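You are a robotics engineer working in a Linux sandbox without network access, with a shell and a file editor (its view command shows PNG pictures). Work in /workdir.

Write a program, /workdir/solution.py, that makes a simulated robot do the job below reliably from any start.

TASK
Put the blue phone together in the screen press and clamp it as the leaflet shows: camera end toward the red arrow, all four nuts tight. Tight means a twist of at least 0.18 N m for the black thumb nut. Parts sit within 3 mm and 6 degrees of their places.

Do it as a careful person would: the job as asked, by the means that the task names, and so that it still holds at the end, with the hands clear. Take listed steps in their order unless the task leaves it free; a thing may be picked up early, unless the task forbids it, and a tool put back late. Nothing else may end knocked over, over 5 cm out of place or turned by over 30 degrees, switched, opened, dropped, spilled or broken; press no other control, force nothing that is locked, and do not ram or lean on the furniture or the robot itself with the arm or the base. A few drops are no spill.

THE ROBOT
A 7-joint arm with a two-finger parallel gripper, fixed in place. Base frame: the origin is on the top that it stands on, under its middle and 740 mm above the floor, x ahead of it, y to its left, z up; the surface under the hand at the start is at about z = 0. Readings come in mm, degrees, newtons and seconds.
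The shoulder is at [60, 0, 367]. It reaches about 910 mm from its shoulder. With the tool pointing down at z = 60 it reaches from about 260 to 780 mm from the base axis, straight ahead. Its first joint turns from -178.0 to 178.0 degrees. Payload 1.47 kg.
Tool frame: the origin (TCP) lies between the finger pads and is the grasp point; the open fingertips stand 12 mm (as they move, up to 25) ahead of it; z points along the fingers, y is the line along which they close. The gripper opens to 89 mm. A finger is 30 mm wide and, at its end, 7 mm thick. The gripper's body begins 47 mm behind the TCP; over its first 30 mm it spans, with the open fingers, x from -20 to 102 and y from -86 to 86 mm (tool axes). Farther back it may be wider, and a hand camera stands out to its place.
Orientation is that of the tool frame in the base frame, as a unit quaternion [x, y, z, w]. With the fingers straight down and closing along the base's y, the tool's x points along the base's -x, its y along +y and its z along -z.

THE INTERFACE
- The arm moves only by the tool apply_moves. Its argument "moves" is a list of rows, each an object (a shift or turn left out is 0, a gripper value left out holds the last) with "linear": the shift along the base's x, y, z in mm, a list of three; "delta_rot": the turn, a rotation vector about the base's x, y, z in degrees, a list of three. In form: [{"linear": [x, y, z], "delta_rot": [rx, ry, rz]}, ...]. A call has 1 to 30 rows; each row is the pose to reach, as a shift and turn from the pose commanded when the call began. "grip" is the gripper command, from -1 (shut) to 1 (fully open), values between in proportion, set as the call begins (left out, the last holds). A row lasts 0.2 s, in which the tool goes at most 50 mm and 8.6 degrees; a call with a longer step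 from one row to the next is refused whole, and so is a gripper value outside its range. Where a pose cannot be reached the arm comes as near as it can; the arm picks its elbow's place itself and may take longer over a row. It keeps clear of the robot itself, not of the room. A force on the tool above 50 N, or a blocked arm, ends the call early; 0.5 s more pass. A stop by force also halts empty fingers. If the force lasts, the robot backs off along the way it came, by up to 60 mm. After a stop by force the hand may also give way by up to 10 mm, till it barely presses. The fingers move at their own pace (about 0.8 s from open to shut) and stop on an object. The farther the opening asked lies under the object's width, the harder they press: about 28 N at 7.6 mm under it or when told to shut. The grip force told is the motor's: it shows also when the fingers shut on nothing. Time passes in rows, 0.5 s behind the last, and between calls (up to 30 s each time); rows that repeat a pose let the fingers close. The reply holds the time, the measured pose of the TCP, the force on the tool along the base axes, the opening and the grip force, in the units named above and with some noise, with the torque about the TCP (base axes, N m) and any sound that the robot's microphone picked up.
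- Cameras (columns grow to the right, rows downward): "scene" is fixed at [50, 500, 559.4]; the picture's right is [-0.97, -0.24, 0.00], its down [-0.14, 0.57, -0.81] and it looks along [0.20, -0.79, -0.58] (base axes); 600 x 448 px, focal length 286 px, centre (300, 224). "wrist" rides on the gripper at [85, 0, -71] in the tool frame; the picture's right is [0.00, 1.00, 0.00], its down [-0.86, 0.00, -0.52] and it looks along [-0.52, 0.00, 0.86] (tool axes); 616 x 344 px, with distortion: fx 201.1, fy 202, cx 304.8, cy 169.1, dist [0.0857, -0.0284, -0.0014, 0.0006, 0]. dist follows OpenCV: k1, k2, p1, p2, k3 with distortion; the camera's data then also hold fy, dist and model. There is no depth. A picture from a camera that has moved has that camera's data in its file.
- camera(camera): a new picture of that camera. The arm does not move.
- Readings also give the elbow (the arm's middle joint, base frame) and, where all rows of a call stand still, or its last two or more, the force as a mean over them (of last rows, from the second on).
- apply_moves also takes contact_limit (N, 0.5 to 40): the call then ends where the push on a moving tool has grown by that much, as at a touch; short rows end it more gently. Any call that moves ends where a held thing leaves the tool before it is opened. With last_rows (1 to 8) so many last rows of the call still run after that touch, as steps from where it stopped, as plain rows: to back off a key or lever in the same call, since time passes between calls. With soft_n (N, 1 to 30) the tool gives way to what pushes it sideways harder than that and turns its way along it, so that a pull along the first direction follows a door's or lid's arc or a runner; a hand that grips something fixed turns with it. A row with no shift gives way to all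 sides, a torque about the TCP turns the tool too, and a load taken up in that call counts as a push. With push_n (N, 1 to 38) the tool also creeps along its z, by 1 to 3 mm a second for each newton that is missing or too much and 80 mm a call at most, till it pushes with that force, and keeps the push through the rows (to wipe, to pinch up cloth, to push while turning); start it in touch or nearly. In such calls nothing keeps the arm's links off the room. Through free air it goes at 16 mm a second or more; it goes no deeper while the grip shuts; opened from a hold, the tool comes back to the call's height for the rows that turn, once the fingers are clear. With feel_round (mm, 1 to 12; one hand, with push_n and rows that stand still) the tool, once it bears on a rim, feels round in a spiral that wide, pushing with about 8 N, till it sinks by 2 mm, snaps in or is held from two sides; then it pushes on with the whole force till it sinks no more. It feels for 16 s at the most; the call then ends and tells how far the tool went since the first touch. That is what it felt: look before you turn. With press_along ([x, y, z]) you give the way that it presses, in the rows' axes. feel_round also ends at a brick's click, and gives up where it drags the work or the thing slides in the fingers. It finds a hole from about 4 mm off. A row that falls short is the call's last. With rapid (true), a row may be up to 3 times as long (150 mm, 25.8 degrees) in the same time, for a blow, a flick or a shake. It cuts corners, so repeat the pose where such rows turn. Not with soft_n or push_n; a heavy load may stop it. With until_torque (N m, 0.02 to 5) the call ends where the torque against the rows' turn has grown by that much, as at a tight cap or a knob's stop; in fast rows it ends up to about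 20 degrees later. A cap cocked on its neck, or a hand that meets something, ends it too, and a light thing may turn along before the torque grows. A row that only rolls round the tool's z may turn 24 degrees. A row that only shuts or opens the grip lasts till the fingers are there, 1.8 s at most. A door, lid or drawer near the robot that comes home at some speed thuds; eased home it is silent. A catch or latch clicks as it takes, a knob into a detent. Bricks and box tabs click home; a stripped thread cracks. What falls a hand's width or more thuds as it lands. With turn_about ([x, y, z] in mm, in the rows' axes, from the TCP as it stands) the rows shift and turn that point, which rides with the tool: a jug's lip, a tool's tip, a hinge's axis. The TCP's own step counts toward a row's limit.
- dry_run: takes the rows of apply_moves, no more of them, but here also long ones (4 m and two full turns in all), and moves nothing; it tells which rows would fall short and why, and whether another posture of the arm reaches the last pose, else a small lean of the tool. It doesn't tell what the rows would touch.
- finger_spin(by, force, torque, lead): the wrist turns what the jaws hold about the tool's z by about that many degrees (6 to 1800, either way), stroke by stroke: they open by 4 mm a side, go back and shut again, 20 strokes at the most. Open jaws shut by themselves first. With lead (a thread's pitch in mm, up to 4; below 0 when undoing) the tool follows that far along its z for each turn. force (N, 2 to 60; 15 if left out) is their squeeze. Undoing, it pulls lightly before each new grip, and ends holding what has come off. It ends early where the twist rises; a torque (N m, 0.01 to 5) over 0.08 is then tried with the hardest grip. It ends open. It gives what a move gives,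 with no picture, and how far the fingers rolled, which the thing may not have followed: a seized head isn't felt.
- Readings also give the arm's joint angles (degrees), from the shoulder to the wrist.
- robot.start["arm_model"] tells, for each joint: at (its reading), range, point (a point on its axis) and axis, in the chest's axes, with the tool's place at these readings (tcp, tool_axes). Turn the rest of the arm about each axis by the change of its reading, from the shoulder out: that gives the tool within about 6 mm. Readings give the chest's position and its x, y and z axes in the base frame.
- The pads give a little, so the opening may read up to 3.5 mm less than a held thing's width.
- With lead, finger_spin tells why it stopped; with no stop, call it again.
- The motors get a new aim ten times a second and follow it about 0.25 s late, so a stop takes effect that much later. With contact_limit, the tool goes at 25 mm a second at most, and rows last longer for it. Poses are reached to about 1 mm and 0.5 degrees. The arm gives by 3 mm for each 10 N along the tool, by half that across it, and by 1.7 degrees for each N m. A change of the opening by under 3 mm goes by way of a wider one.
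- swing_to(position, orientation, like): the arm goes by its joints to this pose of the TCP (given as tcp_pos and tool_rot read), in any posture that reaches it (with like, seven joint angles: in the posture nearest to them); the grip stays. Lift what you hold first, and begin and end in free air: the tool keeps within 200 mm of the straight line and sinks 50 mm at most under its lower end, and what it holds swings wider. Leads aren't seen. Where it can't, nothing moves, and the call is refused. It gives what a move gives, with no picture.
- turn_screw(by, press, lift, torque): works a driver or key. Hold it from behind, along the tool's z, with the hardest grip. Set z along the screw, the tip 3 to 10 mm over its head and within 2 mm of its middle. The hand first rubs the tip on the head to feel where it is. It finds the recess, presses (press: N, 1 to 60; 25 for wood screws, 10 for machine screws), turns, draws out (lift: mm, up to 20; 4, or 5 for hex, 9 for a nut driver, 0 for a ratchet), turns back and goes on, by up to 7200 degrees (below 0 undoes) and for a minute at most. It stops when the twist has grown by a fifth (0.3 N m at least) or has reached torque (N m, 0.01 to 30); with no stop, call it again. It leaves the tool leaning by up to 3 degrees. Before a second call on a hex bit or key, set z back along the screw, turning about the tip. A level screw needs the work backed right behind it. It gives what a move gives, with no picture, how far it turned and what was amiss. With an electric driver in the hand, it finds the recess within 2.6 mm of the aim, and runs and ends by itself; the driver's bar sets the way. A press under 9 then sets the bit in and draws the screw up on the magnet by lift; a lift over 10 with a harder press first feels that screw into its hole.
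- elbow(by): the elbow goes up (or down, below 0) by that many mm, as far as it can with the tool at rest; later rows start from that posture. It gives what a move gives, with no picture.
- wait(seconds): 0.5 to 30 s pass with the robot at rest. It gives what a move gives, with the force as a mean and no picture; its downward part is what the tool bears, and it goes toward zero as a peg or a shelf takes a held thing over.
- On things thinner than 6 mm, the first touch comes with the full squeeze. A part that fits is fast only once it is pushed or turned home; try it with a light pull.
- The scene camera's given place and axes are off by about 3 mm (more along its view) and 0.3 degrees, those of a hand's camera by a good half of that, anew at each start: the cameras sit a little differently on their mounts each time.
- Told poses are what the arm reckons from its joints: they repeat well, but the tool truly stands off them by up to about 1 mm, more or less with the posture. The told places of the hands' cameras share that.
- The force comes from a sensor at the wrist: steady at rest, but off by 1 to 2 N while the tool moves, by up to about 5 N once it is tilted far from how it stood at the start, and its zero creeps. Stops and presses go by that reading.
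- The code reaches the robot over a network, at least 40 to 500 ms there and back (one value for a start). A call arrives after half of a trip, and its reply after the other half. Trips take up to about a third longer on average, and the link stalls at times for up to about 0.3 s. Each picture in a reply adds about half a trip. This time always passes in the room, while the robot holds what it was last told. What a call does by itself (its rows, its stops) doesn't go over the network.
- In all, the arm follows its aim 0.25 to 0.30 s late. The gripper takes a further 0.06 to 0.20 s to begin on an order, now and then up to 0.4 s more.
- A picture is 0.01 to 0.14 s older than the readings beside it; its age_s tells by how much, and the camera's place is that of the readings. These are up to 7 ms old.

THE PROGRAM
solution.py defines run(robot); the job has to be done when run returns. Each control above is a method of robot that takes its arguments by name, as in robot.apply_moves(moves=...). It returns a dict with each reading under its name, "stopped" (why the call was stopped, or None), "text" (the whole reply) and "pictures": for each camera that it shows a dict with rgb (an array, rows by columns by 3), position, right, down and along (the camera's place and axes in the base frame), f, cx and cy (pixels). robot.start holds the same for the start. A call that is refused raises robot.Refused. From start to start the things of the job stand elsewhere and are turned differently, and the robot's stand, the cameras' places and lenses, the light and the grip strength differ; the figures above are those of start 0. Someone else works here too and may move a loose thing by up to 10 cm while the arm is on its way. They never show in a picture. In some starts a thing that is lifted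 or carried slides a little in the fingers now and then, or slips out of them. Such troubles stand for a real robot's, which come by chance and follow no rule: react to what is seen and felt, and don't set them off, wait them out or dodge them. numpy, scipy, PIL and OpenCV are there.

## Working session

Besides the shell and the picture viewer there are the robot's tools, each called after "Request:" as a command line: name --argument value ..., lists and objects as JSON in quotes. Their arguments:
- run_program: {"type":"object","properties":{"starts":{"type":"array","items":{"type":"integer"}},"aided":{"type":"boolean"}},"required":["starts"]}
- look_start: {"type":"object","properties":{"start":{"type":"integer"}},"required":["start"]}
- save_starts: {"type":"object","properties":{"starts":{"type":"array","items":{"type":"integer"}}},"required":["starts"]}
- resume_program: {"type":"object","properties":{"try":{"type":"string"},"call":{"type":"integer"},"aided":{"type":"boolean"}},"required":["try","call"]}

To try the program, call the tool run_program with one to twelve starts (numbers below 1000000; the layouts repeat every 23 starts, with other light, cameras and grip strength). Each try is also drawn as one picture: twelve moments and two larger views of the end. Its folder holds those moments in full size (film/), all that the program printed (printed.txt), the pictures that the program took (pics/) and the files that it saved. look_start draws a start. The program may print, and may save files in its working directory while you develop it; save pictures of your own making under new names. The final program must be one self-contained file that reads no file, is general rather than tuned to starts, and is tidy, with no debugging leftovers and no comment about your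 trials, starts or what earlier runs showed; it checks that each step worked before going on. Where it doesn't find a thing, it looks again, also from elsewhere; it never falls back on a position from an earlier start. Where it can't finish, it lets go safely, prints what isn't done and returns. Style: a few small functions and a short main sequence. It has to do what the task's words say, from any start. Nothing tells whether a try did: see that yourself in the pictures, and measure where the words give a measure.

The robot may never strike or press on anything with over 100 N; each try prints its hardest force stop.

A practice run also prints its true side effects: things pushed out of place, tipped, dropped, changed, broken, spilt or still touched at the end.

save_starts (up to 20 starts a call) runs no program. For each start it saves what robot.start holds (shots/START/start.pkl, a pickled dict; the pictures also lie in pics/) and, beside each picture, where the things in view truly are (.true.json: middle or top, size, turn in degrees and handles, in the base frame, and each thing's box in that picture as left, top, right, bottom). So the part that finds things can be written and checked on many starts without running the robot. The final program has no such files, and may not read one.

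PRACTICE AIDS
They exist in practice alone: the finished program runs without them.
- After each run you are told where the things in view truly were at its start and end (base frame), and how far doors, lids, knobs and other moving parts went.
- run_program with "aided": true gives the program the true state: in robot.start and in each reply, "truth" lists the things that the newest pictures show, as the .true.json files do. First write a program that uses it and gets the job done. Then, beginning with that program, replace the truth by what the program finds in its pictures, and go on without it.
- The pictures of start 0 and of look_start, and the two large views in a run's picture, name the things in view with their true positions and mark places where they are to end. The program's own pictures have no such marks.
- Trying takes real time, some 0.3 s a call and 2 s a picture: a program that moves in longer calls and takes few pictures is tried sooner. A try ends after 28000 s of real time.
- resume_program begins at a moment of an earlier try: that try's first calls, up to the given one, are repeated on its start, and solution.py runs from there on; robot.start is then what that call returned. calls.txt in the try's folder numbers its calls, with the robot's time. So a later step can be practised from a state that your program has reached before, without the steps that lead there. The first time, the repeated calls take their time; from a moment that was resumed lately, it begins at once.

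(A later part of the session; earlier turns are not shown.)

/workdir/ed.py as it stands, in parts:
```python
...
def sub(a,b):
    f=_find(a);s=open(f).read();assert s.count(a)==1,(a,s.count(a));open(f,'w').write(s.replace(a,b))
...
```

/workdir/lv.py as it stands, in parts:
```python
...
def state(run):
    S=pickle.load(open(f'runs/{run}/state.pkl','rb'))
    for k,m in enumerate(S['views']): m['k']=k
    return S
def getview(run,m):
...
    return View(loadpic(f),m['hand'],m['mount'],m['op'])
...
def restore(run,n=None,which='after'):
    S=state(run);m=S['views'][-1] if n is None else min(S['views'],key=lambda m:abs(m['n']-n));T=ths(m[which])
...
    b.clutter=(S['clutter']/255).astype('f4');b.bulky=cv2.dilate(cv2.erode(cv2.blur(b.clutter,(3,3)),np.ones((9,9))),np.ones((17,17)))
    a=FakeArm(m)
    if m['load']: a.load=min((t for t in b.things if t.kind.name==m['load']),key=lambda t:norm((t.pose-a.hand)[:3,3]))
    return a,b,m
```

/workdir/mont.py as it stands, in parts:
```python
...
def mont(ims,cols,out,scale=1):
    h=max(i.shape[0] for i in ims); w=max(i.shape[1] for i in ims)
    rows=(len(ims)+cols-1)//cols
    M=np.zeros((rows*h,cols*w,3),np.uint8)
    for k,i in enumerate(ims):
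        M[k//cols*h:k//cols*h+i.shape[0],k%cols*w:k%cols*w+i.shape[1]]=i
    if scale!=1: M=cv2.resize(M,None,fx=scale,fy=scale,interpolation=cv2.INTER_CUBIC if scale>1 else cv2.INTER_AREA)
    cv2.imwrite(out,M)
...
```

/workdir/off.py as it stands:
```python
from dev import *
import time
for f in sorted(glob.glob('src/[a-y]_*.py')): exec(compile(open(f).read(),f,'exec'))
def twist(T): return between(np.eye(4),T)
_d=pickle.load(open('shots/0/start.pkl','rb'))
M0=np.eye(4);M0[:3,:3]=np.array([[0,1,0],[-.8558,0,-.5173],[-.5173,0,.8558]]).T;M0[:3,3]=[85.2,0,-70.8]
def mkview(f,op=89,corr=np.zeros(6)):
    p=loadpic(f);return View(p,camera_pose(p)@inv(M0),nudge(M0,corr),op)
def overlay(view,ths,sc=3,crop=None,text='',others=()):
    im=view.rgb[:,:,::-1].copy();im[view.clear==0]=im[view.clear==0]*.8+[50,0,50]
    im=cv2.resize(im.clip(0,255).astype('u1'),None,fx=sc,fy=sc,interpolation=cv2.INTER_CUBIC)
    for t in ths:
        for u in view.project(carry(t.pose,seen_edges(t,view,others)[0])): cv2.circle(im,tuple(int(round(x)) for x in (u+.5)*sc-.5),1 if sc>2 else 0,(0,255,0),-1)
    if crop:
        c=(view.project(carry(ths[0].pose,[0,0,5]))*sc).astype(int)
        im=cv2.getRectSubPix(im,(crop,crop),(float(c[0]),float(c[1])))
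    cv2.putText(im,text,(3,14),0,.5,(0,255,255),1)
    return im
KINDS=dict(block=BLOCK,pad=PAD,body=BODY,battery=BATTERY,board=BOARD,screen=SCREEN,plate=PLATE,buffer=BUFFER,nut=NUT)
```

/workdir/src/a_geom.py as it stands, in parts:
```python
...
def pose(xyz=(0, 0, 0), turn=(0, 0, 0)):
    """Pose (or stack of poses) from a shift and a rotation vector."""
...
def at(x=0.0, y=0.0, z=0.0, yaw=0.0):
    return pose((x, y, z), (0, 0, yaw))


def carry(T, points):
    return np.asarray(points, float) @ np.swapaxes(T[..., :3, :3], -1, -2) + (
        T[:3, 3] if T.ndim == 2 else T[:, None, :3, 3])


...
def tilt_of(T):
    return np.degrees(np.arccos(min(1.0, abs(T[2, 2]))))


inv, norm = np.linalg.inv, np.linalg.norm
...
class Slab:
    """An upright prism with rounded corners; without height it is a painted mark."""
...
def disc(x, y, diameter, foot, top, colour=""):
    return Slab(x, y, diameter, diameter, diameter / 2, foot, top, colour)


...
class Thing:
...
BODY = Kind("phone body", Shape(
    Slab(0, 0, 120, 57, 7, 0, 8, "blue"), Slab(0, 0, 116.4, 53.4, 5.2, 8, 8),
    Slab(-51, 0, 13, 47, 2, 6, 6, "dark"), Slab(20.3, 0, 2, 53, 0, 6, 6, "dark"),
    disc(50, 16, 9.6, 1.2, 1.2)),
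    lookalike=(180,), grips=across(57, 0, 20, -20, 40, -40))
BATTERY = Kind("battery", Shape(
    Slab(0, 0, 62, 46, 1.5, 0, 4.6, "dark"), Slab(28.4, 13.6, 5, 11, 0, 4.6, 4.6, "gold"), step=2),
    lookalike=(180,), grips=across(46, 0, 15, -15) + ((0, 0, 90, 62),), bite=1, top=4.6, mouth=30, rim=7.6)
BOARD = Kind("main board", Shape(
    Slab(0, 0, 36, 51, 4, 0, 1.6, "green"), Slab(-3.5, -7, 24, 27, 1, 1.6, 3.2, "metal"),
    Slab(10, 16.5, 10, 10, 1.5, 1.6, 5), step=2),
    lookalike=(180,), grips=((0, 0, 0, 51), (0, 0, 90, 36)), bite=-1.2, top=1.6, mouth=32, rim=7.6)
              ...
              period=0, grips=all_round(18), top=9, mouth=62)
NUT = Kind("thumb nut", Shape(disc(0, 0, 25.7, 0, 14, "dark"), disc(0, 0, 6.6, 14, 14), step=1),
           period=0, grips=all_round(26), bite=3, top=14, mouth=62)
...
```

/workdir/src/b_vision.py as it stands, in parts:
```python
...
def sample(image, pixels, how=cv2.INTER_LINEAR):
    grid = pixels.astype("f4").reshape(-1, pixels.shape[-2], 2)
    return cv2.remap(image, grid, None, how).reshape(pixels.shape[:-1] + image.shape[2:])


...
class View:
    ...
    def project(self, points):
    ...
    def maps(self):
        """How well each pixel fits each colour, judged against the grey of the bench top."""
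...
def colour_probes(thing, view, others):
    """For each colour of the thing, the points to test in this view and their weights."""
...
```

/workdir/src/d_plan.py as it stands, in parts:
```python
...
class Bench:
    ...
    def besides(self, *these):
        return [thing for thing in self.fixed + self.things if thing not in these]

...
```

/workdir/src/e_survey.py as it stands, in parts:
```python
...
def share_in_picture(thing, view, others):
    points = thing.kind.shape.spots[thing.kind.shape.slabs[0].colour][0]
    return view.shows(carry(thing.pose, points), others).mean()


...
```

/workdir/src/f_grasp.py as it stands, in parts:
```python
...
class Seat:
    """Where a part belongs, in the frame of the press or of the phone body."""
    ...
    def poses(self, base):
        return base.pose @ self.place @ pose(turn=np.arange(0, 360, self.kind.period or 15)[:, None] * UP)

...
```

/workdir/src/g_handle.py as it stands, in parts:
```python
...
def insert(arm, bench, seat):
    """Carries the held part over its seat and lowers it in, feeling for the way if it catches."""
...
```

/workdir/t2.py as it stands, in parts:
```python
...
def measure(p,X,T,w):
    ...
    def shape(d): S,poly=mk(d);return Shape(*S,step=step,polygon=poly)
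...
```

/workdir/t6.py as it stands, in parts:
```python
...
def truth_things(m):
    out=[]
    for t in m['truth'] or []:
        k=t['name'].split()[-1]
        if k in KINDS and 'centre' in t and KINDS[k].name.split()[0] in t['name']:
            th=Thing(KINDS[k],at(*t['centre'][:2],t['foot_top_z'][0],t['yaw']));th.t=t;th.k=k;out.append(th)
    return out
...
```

```bash
cd /workdir && cat src/e_survey.py src/f_grasp.py
```

```text
# ---------------------------------------------------------------- looking round

def find_press(arm):
    """Sweeps the camera high over the bench; returns the bench with its press and leaflets."""
    views = [View(arm.robot.start["pictures"]["wrist"], arm.hand, arm.mount, arm.opening)]
    arm.move(nudge(arm.aim, [0, 0, max(0, 330 - arm.aim[2, 3]), 0, 0, 0]), grip=1)
    for radius, azimuths in ((410, (-75, -38, 0, 38, 75)), (370, (90, 55, 20, -20, -55, -90))):
        for azimuth in azimuths:
            goal = from_polar([radius, azimuth, 330, 0, -24, 0])
            arm.follow([*arc(arm.aim, goal, 38), goal])
            arm.lift_elbow()
            views.append(arm.look())
        score, place = max((found for view in views for found in spot_press(view)),
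                           key=lambda found: found[0], default=(0, None))
        if score > 0.35:
            press = Thing(PRESS, place, placed=True)
            fit_edges(press, views, [8, 8, 0.01, 0.01, 0.01, 3], windows=(4, 3, 2, 2))
            return Bench(press, list(spot_leaflets(press, views)))
    raise Setback("the press is not to be seen")


def gauge_press(arm, bench):
    """Looks at the press from all sides, which also shows how the camera sits on the hand."""
    middle, views = carry(bench.press.pose, (0, 0, 12)), []
    for roll, distance in zip(range(-120, 121, 40), cycle((190, 280))):
        with suppress(Setback):
            views.append(look_at(arm, bench, middle, distance, roll))
    if len(views) < 3:
        raise Setback("the press cannot be seen from close by")
    arm.mount = calibrate(bench.press, views)


def share_in_picture(thing, view, others):
    points = thing.kind.shape.spots[thing.kind.shape.slabs[0].colour][0]
    return view.shows(carry(thing.pose, points), others).mean()


def same_patch(thing, other):
    """Whether the thing claims a patch of colour that belongs to the other."""
    colour = thing.kind.shape.slabs[0].colour
    points, sign = thing.kind.shape.spots[colour]
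    points = other.local(carry(thing.pose, points[sign > 0]))
    stacked = other.placed and points[:, 2].mean() > other.kind.shape.colours.get(colour, 0) + 3
    return not stacked and (other.kind.shape.pattern(colour, points) > 0).mean() > 0.25


def take_stock(bench, view, middle, half, kinds=PARTS):
    """Brings the list of loose parts up to date round a place, from one picture."""
    for kind in kinds:
        known = [thing for thing in bench.loose(kind) if abs(thing.pose[:2, 3] - middle[:2]).max() < half
                 and share_in_picture(thing, view, bench.screens) > 0.93]
        bench.things = [thing for thing in bench.things if thing not in known]
        sightings = list(spot(kind, [view], middle, half, bench.screens))
        sightings += [old for old in known if all(apart(old, new) > 4 for new in sightings)]
        for thing in sightings:
            share = share_in_picture(thing, view, bench.screens)
            if share > 0.6:
                others = [other for other in bench.besides() if other.kind is not kind]
                thing.sureness = measure(thing, [view], others) * share
                bench.admit(thing)


def survey(arm, bench):
    """Looks over the whole bench round the press and notes the parts and the clutter on it."""
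    views, steps = [], np.arange(-2, 3) * 155
    for row, x in enumerate(steps):
        for y in steps[::(-1) ** row]:
            target = carry(bench.press.pose, (x, y, 0) + RANDOM.uniform(-15, 15, 3) * (1 - UP))
            with suppress(Setback):
                views.append(look_at(arm, bench, target, 280))
                take_stock(bench, views[-1], target, 150)
    bench.map_clutter(views)


# ---------------------------------------------------------------- choosing a grasp

@dataclass
class Seat:
    """Where a part belongs, in the frame of the press or of the phone body."""
    kind: Kind
    place: np.ndarray
    holder: Kind = PRESS

    def base(self, bench):
        return next(thing for thing in bench.besides() if thing.kind is self.holder and thing.placed)

    def poses(self, base):
        return base.pose @ self.place @ pose(turn=np.arange(0, 360, self.kind.period or 15)[:, None] * UP)

    def hands(self, base, hold):
        """Poses of the hand from which a part held like this is let go."""
        tips = carry(inv(hold), finger_corners(self.kind.grips[0][3]))[:, 2].min()
        return at(z=max(0, self.kind.rim - tips)) @ self.poses(base) @ inv(hold)


SEATS = [
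    *(Seat(BLOCK, at(59 * a, 27.4 * b, 12, np.angle(a + b * 1j, deg=True) - 45)) for a, b in CORNERS),
    Seat(PAD, at(z=12)), Seat(BODY, at(z=20)),
    Seat(BATTERY, at(-12.6, 0, 1.2), BODY), Seat(BOARD, at(39.7, 0, 1.2), BODY),
    Seat(SCREEN, at(z=28)), Seat(PAD, at(z=30.4)), Seat(PLATE, at(z=38.4)),
    *(Seat(kind, at(86 * a, 40 * b, z)) for kind, z in ((BUFFER, 46.4), (NUT, 55.4)) for a, b in CORNERS)]


@dataclass
class Grasp:
    hand: np.ndarray
    width: float
    opening: float
    direct: bool        # whether the part can go to its seat without being put down on the way
    cost: float


def finger_corners(width):
    return [(15 * a, (width / 2 + 5) * b, tip_depth(width)) for a, b in CORNERS]


@cache
def grasp_table(kind):
    """For each width: poses of the hand in the part's frame, their costs, and which are square."""
    table = {}
    slants = [(roll, pitch) for roll in (0, 7, -7, 14, -14, 21, -21) for pitch in range(-48, 49, 12 if roll else 4)]
    for (x, y, direction, width), flip, (roll, pitch) in product(kind.grips, (0, 180), slants):
        low_corner = -np.sign(pitch)
        for anchor in low_corner * np.array([0, 7, 12]) if pitch else (0, 4, -4, 8, -8, 11.5, -11.5):
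            local = (at(x, y, kind.bite, direction + flip) @ DOWN @ pose(turn=(roll, 0, 0))
                     @ pose(turn=(0, pitch, 0)) @ at(-anchor, 0, -tip_depth(width)))
            cost = abs(roll) / 3 + abs(pitch) / 10 + (np.hypot(x, y) / 25) ** 2 + (anchor / 10) ** 2 * (not pitch)
            square = not (roll or pitch or (anchor and kind is NUT))
            table.setdefault(width, []).append((local, cost, square))
    return {width: [np.array(column) for column in zip(*rows)] for width, rows in table.items()}


def grip_depth(thing, hands, width):
    """How far the part reaches in between the finger pads, from their nearest edge."""
    x, up = np.array(list(product((0, 5, -5, 9, -9, 12, -12, 13.5, -13.5), np.arange(0.6, 7, 0.4)))).T
    depths = []
    for side in (1, -1):
        points = np.c_[x, np.full(len(x), side * (width / 2 - 2)), tip_depth(width) - up]
        inside = thing.kind.shape.distance(thing.local(carry(hands, points))) < 0
        depths.append((inside * np.minimum(up, 15 - abs(x))).max(1))
    return np.min(depths, 0)


def strain(hands):
    """A cost for poses near the limits of the arm."""
    return 4 * ramp(wrist_roll(hands), 135, 160) + ramp(stretch(hands), 632, 644) + 2 * ramp(stretch(hands), 160, 112)


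def seat_hands(bench, seat, hold, width):
    """Those poses for letting go at the seat that are in reach and leave the fingers room, best first."""
    hands = seat.hands(seat.base(bench), hold)
    gaps = room(hands, hand_balls(width + 4), [thing for thing in bench.besides() if thing.placed] + bench.screens)
    good = in_reach(hands) & (wrist_roll(hands) < 150) & (gaps > -0.4)
    return hands[good][np.argsort(wrist_roll(hands[good]) - 20 * gaps[good].clip(0, 3))]


def plan_grasp(bench, thing, seat, obstacles, near=None):
    """The best way to take a part, or None; seat is where it is to go next, if anywhere."""
    best, wanted = None, min(6, thing.kind.top - max(thing.kind.bite, 0.2))
    for width, (local, cost, square) in grasp_table(thing.kind).items():
        hands = thing.pose @ local
        hands[:, 2, 3] -= np.minimum(carry(hands, finger_corners(width))[..., 2].min(1) - (wanted > 3), 0)
        cost = cost + strain(hands) + 100 * ~(in_reach(hands) & in_reach(hands @ STAND_OFF))
        for failed in bench.failed_grasps:
            cost += 3 * ramp(unlike(hands, failed), 30, 5)
        if near:
            cost += ramp(unlike(hands, near.hand), 3, 12)
        for batch in np.array_split(np.argsort(cost), len(cost) // 60):
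            if cost[batch[0]] > (best.cost if best else 50):
                break
            depth = grip_depth(thing, hands[batch], width) / wanted
            crowding, openings = crowding_of(bench, hands[batch], width, obstacles)
            totals = cost[batch] + crowding + 8 * ramp(depth, 0.95, 0.4) + 100 * (depth < 0.4)
            for k, total, opening in sorted(zip(batch, totals, openings), key=lambda row: row[1]):
                if total < (best.cost if best else 50):
                    direct = bool(seat and square[k] and len(seat_hands(bench, seat, inv(local[k]), width)))
                    grasp = Grasp(hands[k], width, opening, direct, total + 5 * (not direct))
                    best = grasp if not best or grasp.cost < best.cost else best
    return best


def unlike(hands, hand):
    """How much poses differ, counting a degree like a millimetre."""
    return norm((hands - hand)[..., :3, :] * [40, 40, 40, 1], axis=(-2, -1))


def crowding_of(bench, hands, width, obstacles):
    """For each grasp: a cost for how tight the way in is, and the opening that suits it best."""
    openings, costs = width + np.array([12, 7, 4]), []
    for opening, cost in zip(openings, (0, 0.8, 2.5)):
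        balls = hand_balls(opening)
        gap = np.min([room(hands @ at(z=-back), balls, obstacles) for back in (0, 15, 35)], 0)
        centres = carry(hands, balls[:, :3])
        low, clutter = centres[..., 2] - balls[:, 3], bench.read(bench.clutter, centres)
        costs.append(cost + 4 * ramp(gap, 3.5, 0) + 100 * (gap < 0) + (clutter * (low < 12)).sum(1) / 4
                     + (clutter * bench.read(bench.bulky, centres) * (low < 75) * (balls[:, 3] > 10)).sum(1) / 3)
    return np.min(costs, 0), openings[np.argmin(costs, 0)]


def in_the_way(bench, thing):
    """A loose part that has to be moved before this one can be taken, or None."""
    neighbours = [other for other in bench.loose() if other is not thing and other.sureness > 0.6]
    for other in neighbours:
        rim = thing.local(carry(other.pose, other.kind.shape.rim))
        over = rim[thing.kind.shape.outline_distance(rim) < -2.5]
        if len(over) and over[:, 2].mean() > thing.kind.shape.slabs[0].top / 2 + 1:
            return other
    if neighbours and not plan_grasp(bench, thing, None, bench.besides(thing)):
        grasp = plan_grasp(bench, thing, None, bench.besides(thing, *neighbours))
        if grasp:
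            return min(neighbours, key=lambda other: room(grasp.hand[None], hand_balls(grasp.opening), [other])[0])
    return None


def free_places(arm, bench):
    """Poses of the hand that lay what it holds flat on a free patch of the bench, best first."""
    size = arm.load.kind.shape.size
    blocked = bench.clutter > 0.5
    for thing in bench.besides(arm.load, *bench.screens):
        blocked |= thing.kind.shape.outline_distance(thing.local(bench.grid)) < 2
    space = cv2.distanceTransform((~blocked).astype("u1"), cv2.DIST_L2, 5) * bench.CELL - size
    cells = RANDOM.permutation(np.argwhere(space > min(10, space.max() - 8)))[:1500]
    cells = tuple(np.resize(cells, (1500, 2)).T)
    flat = pose(bench.grid[cells], RANDOM.uniform(-180, 180, (1500, 1)) * UP)
    hands, again = flat @ inv(arm.hold), flat @ at(z=25) @ DOWN
    cost = (unlike(hands, arm.hand) / 150 + 3 * ramp(space[cells], 40, 10) + 3 * ramp(wrist_roll(hands), 100, 150)
            + 5 * ramp(abs(stretch(again) - 410), 130, 230) + 5 * ramp(abs(stretch(hands) - 410), 130, 230))
    if arm.load.kind.period == 360:
        cost += 3 * ramp(abs(wrist_roll(again) - 90), 30, 70)
    good = in_reach(hands) & (room(hands, hand_balls(89), bench.besides(arm.load)) > 8)
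    return hands[good][np.argsort(cost[good])][:40:8]
```

```bash
cd /workdir && cat src/g_handle.py src/z_hooks.py build.sh ed.py
```

```text
# ---------------------------------------------------------------- handling parts


def inspect(arm, bench, thing):
    """Looks down on where a part was last seen; returns the view, and the part as it lies now."""
    middle = thing.pose[:3, 3] * (1 - UP)
    view = look_at(arm, bench, middle, 130 + 1.2 * thing.kind.shape.size, RANDOM.uniform(-30, 30))
    take_stock(bench, view, middle, 125)
    found = min(bench.loose(thing.kind), key=lambda other: apart(thing, other), default=None)
    if not found or apart(thing, found) > 20:
        raise Setback(f"the {thing.kind.name} is not where it was")
    if measure(found, [view], bench.besides(found)) < SURE:
        bench.things.remove(found)
        raise Setback(f"that is no {thing.kind.name}")
    return view, found


def choose(arm, bench, seat):
    """The loose part to use for a seat: one that lies in the press, else the surest and handiest."""
    def effort(thing):
        grasp = plan_grasp(bench, thing, seat, bench.besides(thing))
        astray = PRESS.shape.outline_distance(bench.press.local(thing.pose[:3, 3])) < 0
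        return min(grasp.cost if grasp else 15, 15) + 40 * ramp(thing.sureness, 0.75, 0.5) - 20 * astray

    if not bench.loose(seat.kind):
        survey(arm, bench)
    if not bench.loose(seat.kind):
        raise Setback(f"no {seat.kind.name} is to be seen")
    return min(bench.loose(seat.kind), key=effort)


def close_in(arm, bench, thing, seat, views):
    """Brings the open hand to just short of a part, measuring it again there; returns the grasp."""
    others, last = bench.besides(thing), None
    for _ in range(6):
        grasp = plan_grasp(bench, thing, seat, others, last)
        if not grasp:
            break
        if last and unlike(grasp.hand, last.hand) < 9:
            return grasp
        arm.set_fingers(grasp.opening)
        if travel(arm, bench, [grasp.hand @ STAND_OFF], then=inv(STAND_OFF)) is None:
            bench.failed_grasps.append(grasp.hand)
            continue
        views, last, now = views[-1:] + [arm.look()], grasp, copy(thing)
        if measure(now, views[-1:], others) < 0.4 or apart(now, thing) > 7:
            raise Setback(f"the {thing.kind.name} has moved")
        measure(thing, views, others)
    raise Setback(f"no way to take the {thing.kind.name}")


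def pick(arm, bench, thing, grasp):
    """Goes in, feeling for the bench if the part is thin, closes the fingers and lifts."""
    flush = bool(carry(grasp.hand, finger_corners(grasp.width))[:, 2].min() < 0.5)
    if abs(arm.opening - grasp.opening) > 2:
        arm.set_fingers(grasp.opening)
    way = line(grasp.hand @ STAND_OFF, grasp.hand, 3.5)
    arm.follow([grasp.hand @ STAND_OFF, *way, *(at(z=-z) @ grasp.hand for z in (1.5, 3, 4.5) * flush)], contact_limit=4)
    if arm.arrived and not thing.kind.period:
        arm.settle(grasp.hand, (0.3, 1, 1))
    if (arm.hand - grasp.hand)[2, 3] < 2.5:
        arm.set_fingers(grasp.width - 10)
        if -4 < arm.opening - grasp.width < 2:
            arm.load, arm.hold = thing, inv(grasp.hand) @ thing.pose
            arm.hold[[0, 2], 3] -= carry(inv(grasp.hand), arm.hand[:3, 3])[[0, 2]] * (not flush)
            arm.move(at(z=14) @ arm.aim, step=5)
            return
        arm.set_fingers(grasp.opening)
    bench.failed_grasps.append(grasp.hand)
    arm.move(grasp.hand @ STAND_OFF)
    raise Setback(f"the fingers missed the {thing.kind.name}")


def check_hold(arm):
    """Measures how the part sits in the fingers now; returns the view."""
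    view = arm.look()
    from_hand = copy(view)
    from_hand.hand = at()
    turn = 0.4 if arm.load.kind.period else 0.01
    same, slid = Thing(arm.load.kind, arm.hold), Thing(arm.load.kind, arm.hold)
    same.sureness = fit_edges(same, [from_hand], [1, 0.2, 0.15, 0.1, 0.1, turn])
    search_pose(slid, [from_hand], np.array([3.5, 0.3, 3, 0.5, 6, turn]), ignore="pale")
    slid.sureness = fit_edges(slid, [from_hand], [3, 0.2, 3, 0.5, 4, turn])
    arm.hold = slid.pose if slid.sureness > same.sureness + 0.12 else same.pose
    arm.load.pose = arm.hand @ arm.hold
    return view


def release(arm, bench):
    """Opens the fingers as far as there is room, and draws the hand back."""
    thing, arm.load = arm.load, None
    gaps = [gap for gap in (12, 7) if room(arm.hand[None], hand_balls(arm.opening + gap), bench.besides(thing))[0] > 0]
    arm.set_fingers(arm.opening + max(gaps, default=4.5))
    arm.move(arm.aim @ STAND_OFF, step=12)


def put_aside(arm, bench):
    """Lays the held part on a free patch of the bench."""
    above = travel(arm, bench, at(z=22) @ free_places(arm, bench), lower=22)
    if above is None:
        raise Setback(f"no place to put the {arm.load.kind.name} down")
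    arm.move(at(z=-26) @ above, step=2.5, contact_limit=3)
    release(arm, bench)


def aim_at_seat(arm, bench, seat):
    """From a picture of the held part over its seat: the pose of the hand that seats it."""
    view, known = check_hold(arm), seat.base(bench)
    base = copy(known)
    fit_edges(base, [view], [0.3, 0.3, 0.1, 0.02, 0.02, 0.05], bench.besides(known), windows=(2, 1.5, 1, 1))
    hands = seat.hands(base, arm.hold)
    return hands[unlike(hands, arm.hand).argmin()]


def insert(arm, bench, seat):
    """Carries the held part over its seat and lowers it in, feeling for the way if it catches."""
    kind = seat.kind
    hands = seat_hands(bench, seat, arm.hold, arm.opening)[:3]
    clear = kind.mouth + 9 - (hands @ arm.hold)[:, 2, 3].min(initial=kind.mouth)
    if travel(arm, bench, at(z=clear) @ hands, lower=clear) is None:
        raise Setback(f"the {kind.name} does not get to its place as it is held")
    for _ in range(3):
        goal = aim_at_seat(arm, bench, seat)
        arm.move(at(z=clear - 3) @ goal, contact_limit=6)
        if seat.holder is BODY:
            arm.move(goal, step=2, contact_limit=3)
            return arm.settle(goal, (0.2, 0.4, 0.5))
        arm.move(at(z=-2) @ goal, step=2, contact_limit=4)
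        if kind is NUT:
            return None
        if (arm.hand - goal)[2, 3] > 1.5:
            arm.follow([arm.aim] * 3, push_n=8, feel_round=3)
        if (arm.hand - goal)[2, 3] < 2.2:
            return None
        arm.move(at(z=clear + (goal - arm.hand)[2, 3]) @ arm.hand, step=6)
    raise Setback(f"the {kind.name} does not go in")


def spin_tight(arm):
    """Turns the nut under the hand until the twist says that it is tight."""
    for _ in range(6):
        arm.note(arm.robot.finger_spin(by=1800, lead=1.0, torque=TIGHT))
        if arm.stopped:
            break
    tight = "torque asked" in (arm.stopped or "")
    arm.move(arm.aim @ STAND_OFF, step=12)
    return tight


def misfit(arm, bench, thing, seat):
    """Looks at a part from two sides; returns its offset from the seat, 1 being as much as is allowed."""
    views, base = [arm.look()], seat.base(bench)
    roll = np.clip(to_polar(arm.hand)[3], -90, 90)
    views.append(look_at(arm, bench, thing.pose[:3, 3], 130 + 1.2 * thing.kind.shape.size, roll))
    if measure(thing, views, bench.besides(thing, base)) < 0.4:
        return np.inf
    off = min((between(place, thing.pose) for place in seat.poses(base)), key=norm)
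    return max(norm(off[:3]) / 2.6, norm(off[3:5]) / 5, abs(off[5]) / 5 * bool(thing.kind.period))


def recover(arm, bench):
    """After a setback: puts down what is held, and looks for what was lost."""
    with suppress(Setback):
        if arm.load:
            put_aside(arm, bench)
    with suppress(Setback):
        if arm.lost:
            middle = arm.lost.pose[:3, 3] * (1 - UP)
            bench.things.remove(arm.lost)
            arm.lost = None
            arm.move(arm.aim @ STAND_OFF)
            take_stock(bench, look_at(arm, bench, middle, 260), middle, 160)


def try_to_fill(arm, bench, seat):
    """One go at a seat; returns whether it is filled. Moving a part aside takes a go of its own."""
    view, thing = inspect(arm, bench, choose(arm, bench, seat))
    blocker = in_the_way(bench, thing)
    if blocker:
        view, thing = inspect(arm, bench, blocker)
    grasp = close_in(arm, bench, thing, None if blocker else seat, [view])
    pick(arm, bench, thing, grasp)
    if not grasp.direct:
        put_aside(arm, bench)
        return False
    insert(arm, bench, seat)
    if seat.kind is NUT:
        arm.load = None
        spin_tight(arm)
        thing.pose = seat.poses(bench.press)[0]
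    else:
        release(arm, bench)
        thing.pose[2, 3] = seat.poses(seat.base(bench))[0, 2, 3]
    thing.placed = misfit(arm, bench, thing, seat) < 1
    return thing.placed


def fill(arm, bench, seat):
    reason = "it does not sit right"
    for _ in range(10):
        try:
            if try_to_fill(arm, bench, seat):
                return
        except Setback as setback:
            reason = setback
            recover(arm, bench)
    raise Setback(reason)


def run(robot):
    arm, to_do = Arm(robot), list(SEATS)
    try:
        bench = find_press(arm)
        gauge_press(arm, bench)
        survey(arm, bench)
        while to_do:
            fill(arm, bench, to_do[0])
            to_do.pop(0)
    except Setback as setback:
        print(f"Not done: {', '.join(seat.kind.name for seat in to_do)} ({setback}).")


# ================= DEV HOOKS
import pickle, time, traceback
np.set_printoptions(precision=1,suppress=True,linewidth=200)
_S={'views':[], 'arm':None,'bench':None,'n':0}
_LOG=open('log.txt','w')
def L(*a):
    print(f"[{_S['n']}]",*a,file=_LOG,flush=True)
def tw(T):
    return f"({T[0,3]:.1f},{T[1,3]:.1f},{T[2,3]:.1f} y{yaw_of(T):.1f} t{tilt_of(T):.1f})"
def _fmt(x):
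    if isinstance(x,Thing): return f"{x.kind.name.split()[-1]}{tw(x.pose)}s{x.sureness:.2f}"
    if isinstance(x,Kind): return x.name
    if isinstance(x,np.ndarray): return tw(x) if x.shape==(4,4) else str(x) if x.size<7 else f'arr{x.shape}'
    if isinstance(x,(Arm,Bench,View)): return ''
    if isinstance(x,(list,tuple)): return '['+' '.join(_fmt(y) for y in x[:4])+']'
    if isinstance(x,float): return f'{x:.2f}'
    if hasattr(x,'__dataclass_fields__'): return '{'+' '.join(k+'='+_fmt(getattr(x,k)) for k in x.__dataclass_fields__)+'}'
    return str(x)
class _Rob:
    def __init__(s,r): s._r=r; s.start=r.start; s.Refused=r.Refused
    def __getattr__(s,n):
        def f(**k):
            r=getattr(s._r,n)(**k);_S['n']+=1;_S['reply']=r
            if n=='dry_run':
                if 'every row is in reach' not in r: L('   dry',r['text'][:200])
            elif n!='camera':
                L('   ',n,len(k.get('moves',[])),{a:(round(b,2) if isinstance(b,float) else b) for a,b in k.items() if a!='moves'},r['time_s'],r['tcp_pos'],'F',r['wrist_force'],'op',r['opening'],r['finger_force'],'j7',r['joint angles'][6],'el',r['elbow'][2],r['text'].split('time_s')[0][:150],*[t[:110].replace('\n','; ') for t in r['text'].split('chest axes')[1].split('\n',1)[1:]])
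            return r
        return f
def _snap():
    b=_S['bench']
    return [(t.kind.name,t.pose.copy(),t.sureness,t.placed) for t in b.fixed+b.things] if b else []
_look=Arm.look
def _look2(s):
    if _S['views']: _S['views'][-1]['after']=_snap()
    v=_look(s);v.n=_S['n']
    _S['views'].append(dict(n=_S['n'],hand=v.hand,mount=v.mount,op=s.opening,before=_snap(),hold=s.hold if s.load else None,load=s.load and s.load.kind.name,truth=_S['reply'].get('truth')));L('   look',tw(v.pose));return v
Arm.look=_look2
_binit=Bench.__init__
def _binit2(s,*a): _binit(s,*a);_S['bench']=s;L('bench',_fmt(a[0]),[(tw(inv(a[0].pose)@l.pose@at(y=-150)),round(l.sureness,2)) for l in a[1]])
Bench.__init__=_binit2
def _wrap(name,loud=False):
    g=globals()
    if name not in g: return
    f=g[name]
    def w(*a,**k):
        L('>',name,*[_fmt(x) for x in a],k or '');t=time.process_time()
        try: r=f(*a,**k)
        except Exception as e:
            L('!',name,repr(e))
            if loud: print(f"[{_S['n']}]",e)
            raise
        L('<',name,_fmt(r),*[_fmt(x) for x in a if isinstance(x,Thing)],f'cpu {time.process_time()-t:.1f}');return r
    g[name]=w
for _n in 'gauge_press survey plan_grasp misfit coax spin_tight release inspect close_in pick put_aside insert aim_at_seat recover in_the_way fill'.split(): _wrap(_n)
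_wrap('try_to_fill',True)
_ch=check_hold
def check_hold(arm):
    h=arm.hold;v=_ch(arm);L('   hold',tw(h),'change',between(h,arm.hold))
    for t in _S['reply'].get('truth') or []:
        c=t.get('centre',t.get('middle'))
        if c and arm.load.kind.name in t['name'] and norm(c-arm.load.pose[:3,3])<30: L('   true',c,t['yaw'],t['tilt'],t['foot_top_z'],'mine',tw(arm.load.pose))
    return v
_run=run
def run(robot):
    try: _run(_Rob(robot))
    except Exception: print(traceback.format_exc()[-1200:])
    b=_S['bench']
    if _S['views']: _S['views'][-1]['after']=_snap()
    if b:
        for t in b.things: L('end',_fmt(t),tw(inv(b.press.pose)@t.pose),t.placed)
    pickle.dump(dict(views=_S['views'],clutter=b and (b.clutter*255).astype('u1'),grid0=b and b.grid[0,0]),open('state.pkl','wb'))
    print('calls',_S['n'],'cpu %.0f'%time.process_time())
#!/bin/bash
# build.sh [final | extra files]
cd /workdir
if [ "$1" = final ]; then cat src/[a-y]_*.py > solution.py; else cat src/[a-y]_*.py "$@" src/z_hooks.py > solution.py; fi
python3 -m py_compile solution.py && wc -l solution.py
import re,glob
def _find(a):
    fs=[f for f in sorted(glob.glob('/workdir/src/*.py')) if a in open(f).read()]
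    assert len(fs)==1,(a,fs);return fs[0]
def sub(a,b):
    f=_find(a);s=open(f).read();assert s.count(a)==1,(a,s.count(a));open(f,'w').write(s.replace(a,b))
def put(name,text):
    """replace a top-level def/class"""
    key=name if name.startswith('class ') else 'def '+name+'('
    f=_find('\n'+key);s=open(f).read();a=s.index('\n'+key)+1
    m=re.search(r'\n\n\n(?=\S)',s[a:]);b=a+m.start() if m else len(s.rstrip('\n'))
    new=s[:a]+text.strip('\n')+s[b:] if text.strip() else s[:a].rstrip('\n')+s[b:]
    open(f,'w').write(new)
```

```bash
cd /workdir; cat lv.py; cat t6.py; cat t8.py
```

```text
"""lv.py RUN n1 n2 ... : overlays of logged views (after-state). options via env SC (scale), CROP=x,y,z,size"""
from off import *
import sys
ALLK={k.name:k for k in (*PARTS,PRESS,PROP,WALL,STAND)}
@cache
def state(run):
    S=pickle.load(open(f'runs/{run}/state.pkl','rb'))
    for k,m in enumerate(S['views']): m['k']=k
    return S
def getview(run,m):
    f=sorted(glob.glob(f'runs/{run}/pics/*_wrist.png'),key=lambda f:int(os.path.basename(f).split('_')[0]))[m['k']+1]
    return View(loadpic(f),m['hand'],m['mount'],m['op'])
def ths(snap): return [Thing(ALLK[n],p,s,pl) for n,p,s,pl in snap]
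def show(run,m,sc=2,which='after',box=None):
    v=getview(run,m);T=ths(m[which]);P=[t for t in T if t.kind in PARTS or t.kind is PRESS]
    im=overlay(v,P,sc=sc,others=[t for t in T if t.kind is not PLATE])
    for t in P:
        u=v.project(t.pose[:3,3])*sc
        if abs(u).max()<5000: cv2.putText(im,'%s %d'%(t.kind.name.split()[-1][:3],t.sureness*100),(int(u[0])+12,int(u[1])-12),0,.45,(255,0,255),1)
    if box: im=im[int(box[1]*sc):int(box[3]*sc),int(box[0]*sc):int(box[2]*sc)].copy()
    cv2.putText(im,f'{run} {m["n"]}',(3,14),0,.5,(0,255,255),1)
    return im
def chart(run):
    S=state(run);im=cv2.cvtColor(cv2.resize(255-S['clutter'],None,fx=2,fy=2),8)
    for t in ths(S['views'][-1]['after']):
        for p in carry(t.pose,t.kind.shape.rim): cv2.circle(im,tuple(((p-S['grid0'])[:2]/2).astype(int).tolist()),0,(0,0,255) if t.sureness<.6 else (0,160,0))
    return im[::-1]
if __name__=='__main__':
    run=sys.argv[1];S=state(run);sc=float(os.environ.get('SC',1.5));box=os.environ.get('BOX');box=box and eval(box)
    ims=[show(run,min(S['views'],key=lambda m:abs(m['n']-int(n))),sc,os.environ.get('W','before'),box) for n in sys.argv[2:]]
    mont(ims,min(len(ims),int(os.environ.get('C',2))),'tmp/a.png')
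class FakeArm:
    def __init__(s,m): s.hand=s.aim=m['hand'];s.mount=m['mount'];s.opening=m['op'];s.load=None;s.hold=m['hold']
def restore(run,n=None,which='after'):
    S=state(run);m=S['views'][-1] if n is None else min(S['views'],key=lambda m:abs(m['n']-n));T=ths(m[which])
    b=Bench(T[0],[t for t in T if t.kind is PROP]);b.things=[t for t in T if t.kind in PARTS];b.press.placed=True
    b.clutter=(S['clutter']/255).astype('f4');b.bulky=cv2.dilate(cv2.erode(cv2.blur(b.clutter,(3,3)),np.ones((9,9))),np.ones((17,17)))
    a=FakeArm(m)
    if m['load']: a.load=min((t for t in b.things if t.kind.name==m['load']),key=lambda t:norm((t.pose-a.hand)[:3,3]))
    return a,b,m
from lv import *
# accuracy of measure vs truth: t6.py kinds runs...
from collections import defaultdict
R=defaultdict(list);rng=np.random.default_rng(1);ims=[]
kinds=sys.argv[1].split(',') if sys.argv[1]!='all' else list(KINDS)
def truth_things(m):
    out=[]
    for t in m['truth'] or []:
        k=t['name'].split()[-1]
        if k in KINDS and 'centre' in t and KINDS[k].name.split()[0] in t['name']:
            th=Thing(KINDS[k],at(*t['centre'][:2],t['foot_top_z'][0],t['yaw']));th.t=t;th.k=k;out.append(th)
    return out
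if __name__=='__main__':
  for run in sys.argv[2:]:
    a,b,_=restore(run)
    for m in state(run)['views'][12:40]:
        v=getview(run,m);T=truth_things(m)
        for th in T:
            ray=v.eye-th.pose[:3,3]
            if th.k not in kinds or ray[2]/norm(ray)<.88 or share_in_picture(th,v,b.screens)<.95: continue
            g=Thing(th.kind,at(*th.pose[:2,3]+rng.normal(0,1.5,2),0,yaw_of(th.pose)+rng.normal(0,3)));t0=time.time()
            s=measure(g,[v],b.fixed+[o for o in T if o is not th])
            c=carry(g.pose,(0,0,th.t['size'][2]/2))-th.t['centre']
            R[th.k+('/' if th.t['tilt'] else '')].append([s,norm(c[:2]),c[2],abs(wrap(yaw_of(g.pose)-th.t['yaw']))*bool(th.kind.period),tilt_of(g.pose)-th.t['tilt'],time.time()-t0])
  for k,r in R.items(): r=np.array(r);print(k,len(r),'s %.2f/%.2f'%(r[:,0].min(),np.median(r[:,0])),'med',np.median(r[:,1:],0),'max',abs(r[:,1:5]).max(0),'tilted',(abs(r[:,4])>3).sum())
import t2
from off import *
fs=sorted(glob.glob('runs/007_start11/pics/*_wrist.png'))[9:];corr=np.array([-0.85, -0.13, -3.03, 0.01, 0.28, -0.16])
def pic(f):
    p=loadpic(f);T=mkview(f,corr=corr).pose;p.update(position=T[:3,3],right=T[:3,0],down=T[:3,1],along=T[:3,2]);return p
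def go(name,c,mk,d0,free,step=1.5):
    F=[]
    for f in fs+sorted(glob.glob('runs/005_start11/pics/*_wrist.png'))[9:]:
        v=mkview(f,corr=corr);r=v.eye-c[:3]
        if norm(r)<200 and r[2]/norm(r)>.7 and v.shows(np.array([c[:3]],float))[0]: F.append(f)
    print(name,len(F));t2.fitall([pic(f) for f in F[:8]],lambda d:(mk(*d),()),d0,at(*c),[0]*8+[-.5,-.5,0,0],[0]*12,step,free)
S=t2.Slab;D=t2.disc
go('board',(426.9,-601.3,0,-78.2),lambda L,W,x,y,l,w,h,cx,cy,cl,ch:[S(0,0,L,W,4,0,1.6),S(x,y,l,w,1,1.6,h),S(cx,cy,cl,cl,1.5,1.6,ch)],[36,51,-2.6,-7.7,24.5,26.5,3.2,10,16.5,10,5],[1]*11)
go('nut',(361,-672.6,0,0),lambda a,h,b:[D(0,0,a,0,h),D(0,0,b,h,h)],[25.7,14,6.6],[1,0,1],1)
go('body',(82.6,-484,0,-161.7),lambda L,W,l,w,x,a,b,rx,rl,h,cx,cy,cd:[S(0,0,L,W,7,0,8),S(0,0,l,w,5.2,8,8),S(x,0,a,b,2,h,h),S(rx,0,rl,53,0,h,h),D(cx,cy,cd,1.2,1.2)],[120,57,116.4,53.4,-51,13,47,20.3,2,6,50,16,9.6],[1]*13)
go('battery',(261.5,-517.5,0,-79),lambda L,W,x,y,l,w:[S(0,0,L,W,1.5,0,4.6),S(x,y,l,w,0,4.6,4.6)],[62,46,28.4,13.6,5,11],[1]*6)
go('screen',(240.5,-605.5,9,-2),lambda L,W,x,l,w,tx,tl,tw:[S(0,0,L,W,7,0,2.4),S(x,0,l,w,0,2.4,2.4),S(tx,0,tl,tw,2,2.4,2.4)],[120,57,0,93.5,51,51.5,15,18],[1]*8)
```

View /workdir/start0/pics/000_scene.png

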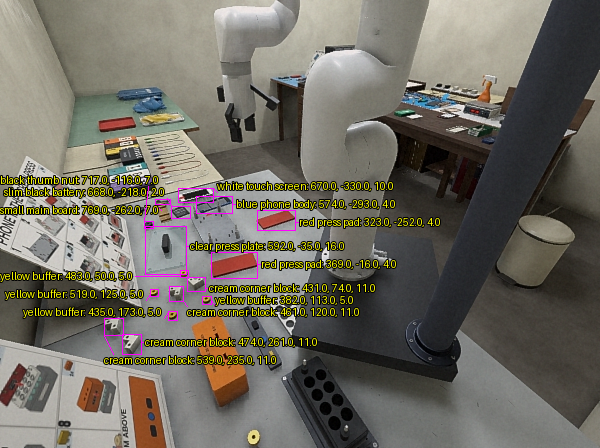

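```bash
cd /workdir && cat > tmp/e.py <<'EOF'
import sys; sys.path.insert(0,'/workdir')
from ed import *
sub('''    Slab(0, 0, 120, 57, 7, 0, 8, "blue"), Slab(0, 0, 116.4, 53.4, 5.2, 8, 8),
    Slab(-51, 0, 13, 47, 2, 6, 6, "dark"), Slab(20.3, 0, 2, 53, 0, 6, 6, "dark"),
    disc(50, 16, 9.6, 1.2, 1.2)),''','''    Slab(0, 0, 119.6, 56.7, 7, 0, 8, "blue"), Slab(0, 0, 116.5, 53.5, 5.2, 8, 8),
    Slab(-49.9, 0, 13.5, 47.7, 2, 7.8, 7.8, "dark"), Slab(21.1, 0, 2, 53, 0, 7.8, 7.8, "dark"),
    disc(50.6, 15.6, 9.8, 1.2, 1.2)),''')
sub('''Slab(0, 0, 62, 46, 1.5, 0, 4.6, "dark"), Slab(28.4, 13.6, 5, 11, 0, 4.6, 4.6, "gold")''','''Slab(0, 0, 61.8, 46, 1.5, 0, 4.6, "dark"), Slab(28.4, 13.8, 5, 10.6, 0, 4.6, 4.6, "gold")''')
sub('''Slab(-3.5, -7, 24, 27, 1, 1.6, 3.2, "metal"),
    Slab(10, 16.5, 10, 10, 1.5, 1.6, 5)''','''Slab(-2, -8, 24, 26, 1, 1.6, 5, "metal"),
    Slab(10.7, 16.2, 10, 10, 1.5, 1.6, 5)''')
sub('disc(0, 0, 25.7, 0, 14, "dark"), disc(0, 0, 6.6, 14, 14)','disc(0, 0, 25.2, 0, 14, "dark"), disc(0, 0, 6.8, 14, 14)')
sub('at(-12.6, 0, 1.2), BODY), Seat(BOARD, at(39.7, 0, 1.2)','at(-11.5, 0, 1.2), BODY), Seat(BOARD, at(40.2, 0, 1.2)')
sub('''    if measure(thing, views, bench.besides(thing, base)) < 0.4:''','''    if measure(thing, views, bench.besides(thing, base), seat.poses(base)[0, 2, 3]) < 0.4:''')
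EOF
python3 tmp/e.py && ./build.sh && time python3 t6.py all 013_start0 013_start3 013_start11 012_start5; python3 - <<'EOF'
import json,glob
f=sorted(glob.glob('/workdir/shots/0/pics/*.true.json'))[0]
for t in json.load(open(f)) if isinstance(json.load(open(f)),list) else json.load(open(f)).get('things'): print(t)
EOF
```

```text
1433 solution.py
pad 16 s 0.85/0.96 med [ 0.6  -0.12  0.33  0.    0.09] max [1.04 0.18 0.81 0.01] tilted 0
buffer 44 s 0.80/0.89 med [ 0.81 -0.53  0.    0.    0.06] max [1.75 0.72 0.   0.  ] tilted 0
block 38 s 0.70/0.85 med [ 0.73 -0.04  0.28  0.    0.2 ] max [1.67 0.76 1.27 3.83] tilted 2
plate 4 s 0.81/0.85 med [0.84 0.15 0.22 0.   0.26] max [1.74 0.17 0.72 0.  ] tilted 0
nut 16 s 0.58/0.86 med [ 0.66  0.61  0.   10.4   0.12] max [ 2.78  3.62  0.   17.16] tilted 11
battery 7 s 0.33/0.81 med [0.95 0.49 0.2  0.   0.22] max [1.59 0.51 0.49 0.  ] tilted 0
body 8 s 0.44/0.57 med [ 1.27 -0.03  0.41  0.    0.42] max [1.89 0.08 0.74 0.  ] tilted 0
board/ 4 s 0.62/0.67 med [  1.62  -5.39   1.31 -11.48   0.34] max [ 2.18  7.5   3.09 17.  ] tilted 4
screen 3 s 0.86/0.90 med [ 1.46 -2.36  0.66  1.09  0.29] max [1.57 3.49 0.71 1.59] tilted 0
board 6 s 0.52/0.67 med [ 1.95 -2.79  0.14  0.    0.32] max [4.13 9.36 0.62 3.93] tilted 2
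battery/ 2 s 0.65/0.72 med [ 0.89 -4.11  0.15 -9.37  0.29] max [ 1.06  4.53  0.18 13.3 ] tilted 2
screen/ 2 s 0.76/0.82 med [ 1.41 -4.8   0.91 -4.    0.23] max [1.77 4.8  1.4  4.  ] tilted 2
{'name': 'cream corner block', 'centre': [431.0, 74.0, 11.0], 'size': [28.0, 28.0, 22.0], 'yaw': 61.0, 'tilt': 0, 'foot_top_z': [0.0, 22.0], 'box': [187, 277, 205, 291]}
{'name': 'cream corner block', 'centre': [474.0, 261.0, 11.0], 'size': [28.0, 28.0, 22.0], 'yaw': -175.0, 'tilt': 0, 'foot_top_z': [0.0, 22.0], 'box': [122, 334, 141, 354]}
{'name': 'cream corner block', 'centre': [461.0, 120.0, 11.0], 'size': [28.0, 28.0, 22.0], 'yaw': -156.0, 'tilt': 0, 'foot_top_z': [0.0, 22.0], 'box': [169, 286, 183, 301]}
{'name': 'cream corner block', 'centre': [539.0, 235.0, 11.0], 'size': [28.0, 28.0, 22.0], 'yaw': -149.0, 'tilt': 0, 'foot_top_z': [0.0, 22.0], 'box': [104, 318, 123, 335]}
{'name': 'red press pad', 'centre': [323.0, -252.0, 4.0], 'size': [120.0, 57.0, 8.0], 'yaw': 44.0, 'tilt': 0, 'foot_top_z': [0.0, 8.0], 'box': [257, 210, 295, 230]}
{'name': 'red press pad', 'centre': [369.0, -16.0, 4.0], 'size': [120.0, 57.0, 8.0], 'yaw': -145.0, 'tilt': 0, 'foot_top_z': [0.0, 8.0], 'box': [211, 252, 257, 278]}
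{'name': 'blue phone body', 'centre': [574.0, -293.0, 4.0], 'size': [120.0, 57.0, 8.0], 'yaw': 50.0, 'tilt': 0, 'foot_top_z': [0.0, 8.0], 'box': [196, 196, 232, 213]}
{'name': 'small main board', 'centre': [769.0, -262.0, 7.0], 'size': [36.0, 51.0, 5.0], 'yaw': -54.0, 'tilt': 16, 'foot_top_z': [0.0, 15.0], 'box': [155, 199, 170, 204]}
{'name': 'slim black battery', 'centre': [668.0, -218.0, 2.0], 'size': [62.0, 46.0, 5.0], 'yaw': -36.0, 'tilt': 0, 'foot_top_z': [0.0, 5.0], 'box': [171, 206, 190, 218]}
{'name': 'white touch screen', 'centre': [670.0, -330.0, 10.0], 'size': [120.0, 57.0, 2.0], 'yaw': 45.0, 'tilt': 0, 'foot_top_z': [9.0, 12.0], 'box': [178, 188, 213, 202]}
{'name': 'clear press plate', 'centre': [592.0, -35.0, 16.0], 'size': [194.0, 104.0, 32.0], 'yaw': -58.0, 'tilt': 0, 'foot_top_z': [0.0, 32.0], 'box': [145, 226, 186, 274]}
{'name': 'yellow buffer', 'centre': [483.0, 50.0, 5.0], 'size': [18.0, 18.0, 9.0], 'yaw': -89.0, 'tilt': 0, 'foot_top_z': [0.0, 9.0], 'box': [180, 270, 188, 277]}
{'name': 'yellow buffer', 'centre': [519.0, 125.0, 5.0], 'size': [18.0, 18.0, 9.0], 'yaw': -112.0, 'tilt': 0, 'foot_top_z': [0.0, 9.0], 'box': [150, 289, 158, 296]}
{'name': 'yellow buffer', 'centre': [435.0, 173.0, 5.0], 'size': [18.0, 18.0, 9.0], 'yaw': -120.0, 'tilt': 0, 'foot_top_z': [0.0, 9.0], 'box': [168, 311, 177, 320]}
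{'name': 'yellow buffer', 'centre': [382.0, 113.0, 5.0], 'size': [18.0, 18.0, 9.0], 'yaw': -13.0, 'tilt': 0, 'foot_top_z': [0.0, 9.0], 'box': [202, 296, 211, 304]}
{'name': 'black thumb nut', 'centre': [717.0, -116.0, 7.0], 'size': [26.0, 26.0, 14.0], 'yaw': -140.0, 'tilt': 0, 'foot_top_z': [0.0, 14.0], 'box': [144, 221, 153, 228]}
real	0m28.395s
user	0m27.963s
sys	0m0.936s
```

```bash
cd /workdir && cat off.py mont.py && cat > t9.py <<'EOF'
from t6 import *
# closest views of a kind, raw crop + overlay
ims=[]
for run in sys.argv[2:]:
    a,b,_=restore(run);c=[]
    for m in state(run)['views'][5:]:
        for th in truth_things(m):
            if th.k in kinds:
                v=getview(run,m)
                if share_in_picture(th,v,b.screens)>.95: c.append((norm(v.eye-th.pose[:3,3]),v,th))
    for d,v,th in sorted(c,key=lambda r:r[0])[:int(os.environ.get('N',2))]:
        g=Thing(th.kind,th.pose);s=measure(g,[v],b.fixed)
        u=v.project(carry(g.pose,g.kind.shape.rim));lo=(u.min(0)-6).clip(0).astype(int);hi=(u.max(0)+6).astype(int)
        sc=int(380/(hi-lo).max())
        for T in ([],[g]):
            im=overlay(v,T,sc=sc)[lo[1]*sc:hi[1]*sc,lo[0]*sc:hi[0]*sc]
            o=np.zeros((380,380,3),'u1');o[:im.shape[0],:im.shape[1]]=im;ims.append(o)
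        print(run,int(d),round(s,2),round(tilt_of(g.pose),1),[(c_,round(float(sample(v.maps[c_],v.project(carry(g.pose,p)))@w),2)) for c_,p,w in colour_probes(g,v,b.fixed)])
mont(ims,4,'tmp/a.png')
EOF
N=1 python3 t9.py body 013_start0 013_start3 013_start11 012_start5
```

```text
from dev import *
import time
for f in sorted(glob.glob('src/[a-y]_*.py')): exec(compile(open(f).read(),f,'exec'))
def twist(T): return between(np.eye(4),T)
_d=pickle.load(open('shots/0/start.pkl','rb'))
M0=np.eye(4);M0[:3,:3]=np.array([[0,1,0],[-.8558,0,-.5173],[-.5173,0,.8558]]).T;M0[:3,3]=[85.2,0,-70.8]
def mkview(f,op=89,corr=np.zeros(6)):
    p=loadpic(f);return View(p,camera_pose(p)@inv(M0),nudge(M0,corr),op)
def overlay(view,ths,sc=3,crop=None,text='',others=()):
    im=view.rgb[:,:,::-1].copy();im[view.clear==0]=im[view.clear==0]*.8+[50,0,50]
    im=cv2.resize(im.clip(0,255).astype('u1'),None,fx=sc,fy=sc,interpolation=cv2.INTER_CUBIC)
    for t in ths:
        for u in view.project(carry(t.pose,seen_edges(t,view,others)[0])): cv2.circle(im,tuple(int(round(x)) for x in (u+.5)*sc-.5),1 if sc>2 else 0,(0,255,0),-1)
    if crop:
        c=(view.project(carry(ths[0].pose,[0,0,5]))*sc).astype(int)
        im=cv2.getRectSubPix(im,(crop,crop),(float(c[0]),float(c[1])))
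    cv2.putText(im,text,(3,14),0,.5,(0,255,255),1)
    return im
KINDS=dict(block=BLOCK,pad=PAD,body=BODY,battery=BATTERY,board=BOARD,screen=SCREEN,plate=PLATE,buffer=BUFFER,nut=NUT)
import sys,cv2,numpy as np
def mont(ims,cols,out,scale=1):
    h=max(i.shape[0] for i in ims); w=max(i.shape[1] for i in ims)
    rows=(len(ims)+cols-1)//cols
    M=np.zeros((rows*h,cols*w,3),np.uint8)
    for k,i in enumerate(ims):
        M[k//cols*h:k//cols*h+i.shape[0],k%cols*w:k%cols*w+i.shape[1]]=i
    if scale!=1: M=cv2.resize(M,None,fx=scale,fy=scale,interpolation=cv2.INTER_CUBIC if scale>1 else cv2.INTER_AREA)
    cv2.imwrite(out,M)
if __name__=='__main__':
    out,cols,scale=sys.argv[1],int(sys.argv[2]),float(sys.argv[3])
    mont([cv2.imread(f) for f in sys.argv[4:]],cols,out,scale)
013_start0 284 0.65 0.0 [('blue', 0.58), ('dark', 0.87)]
013_start3 271 0.58 0.0 [('blue', 0.59), ('dark', 0.68)]
013_start11 280 0.67 0.0 [('blue', 0.61), ('dark', 0.83)]
012_start5 289 0.51 0.0 [('blue', 0.53), ('dark', 0.54)]
```

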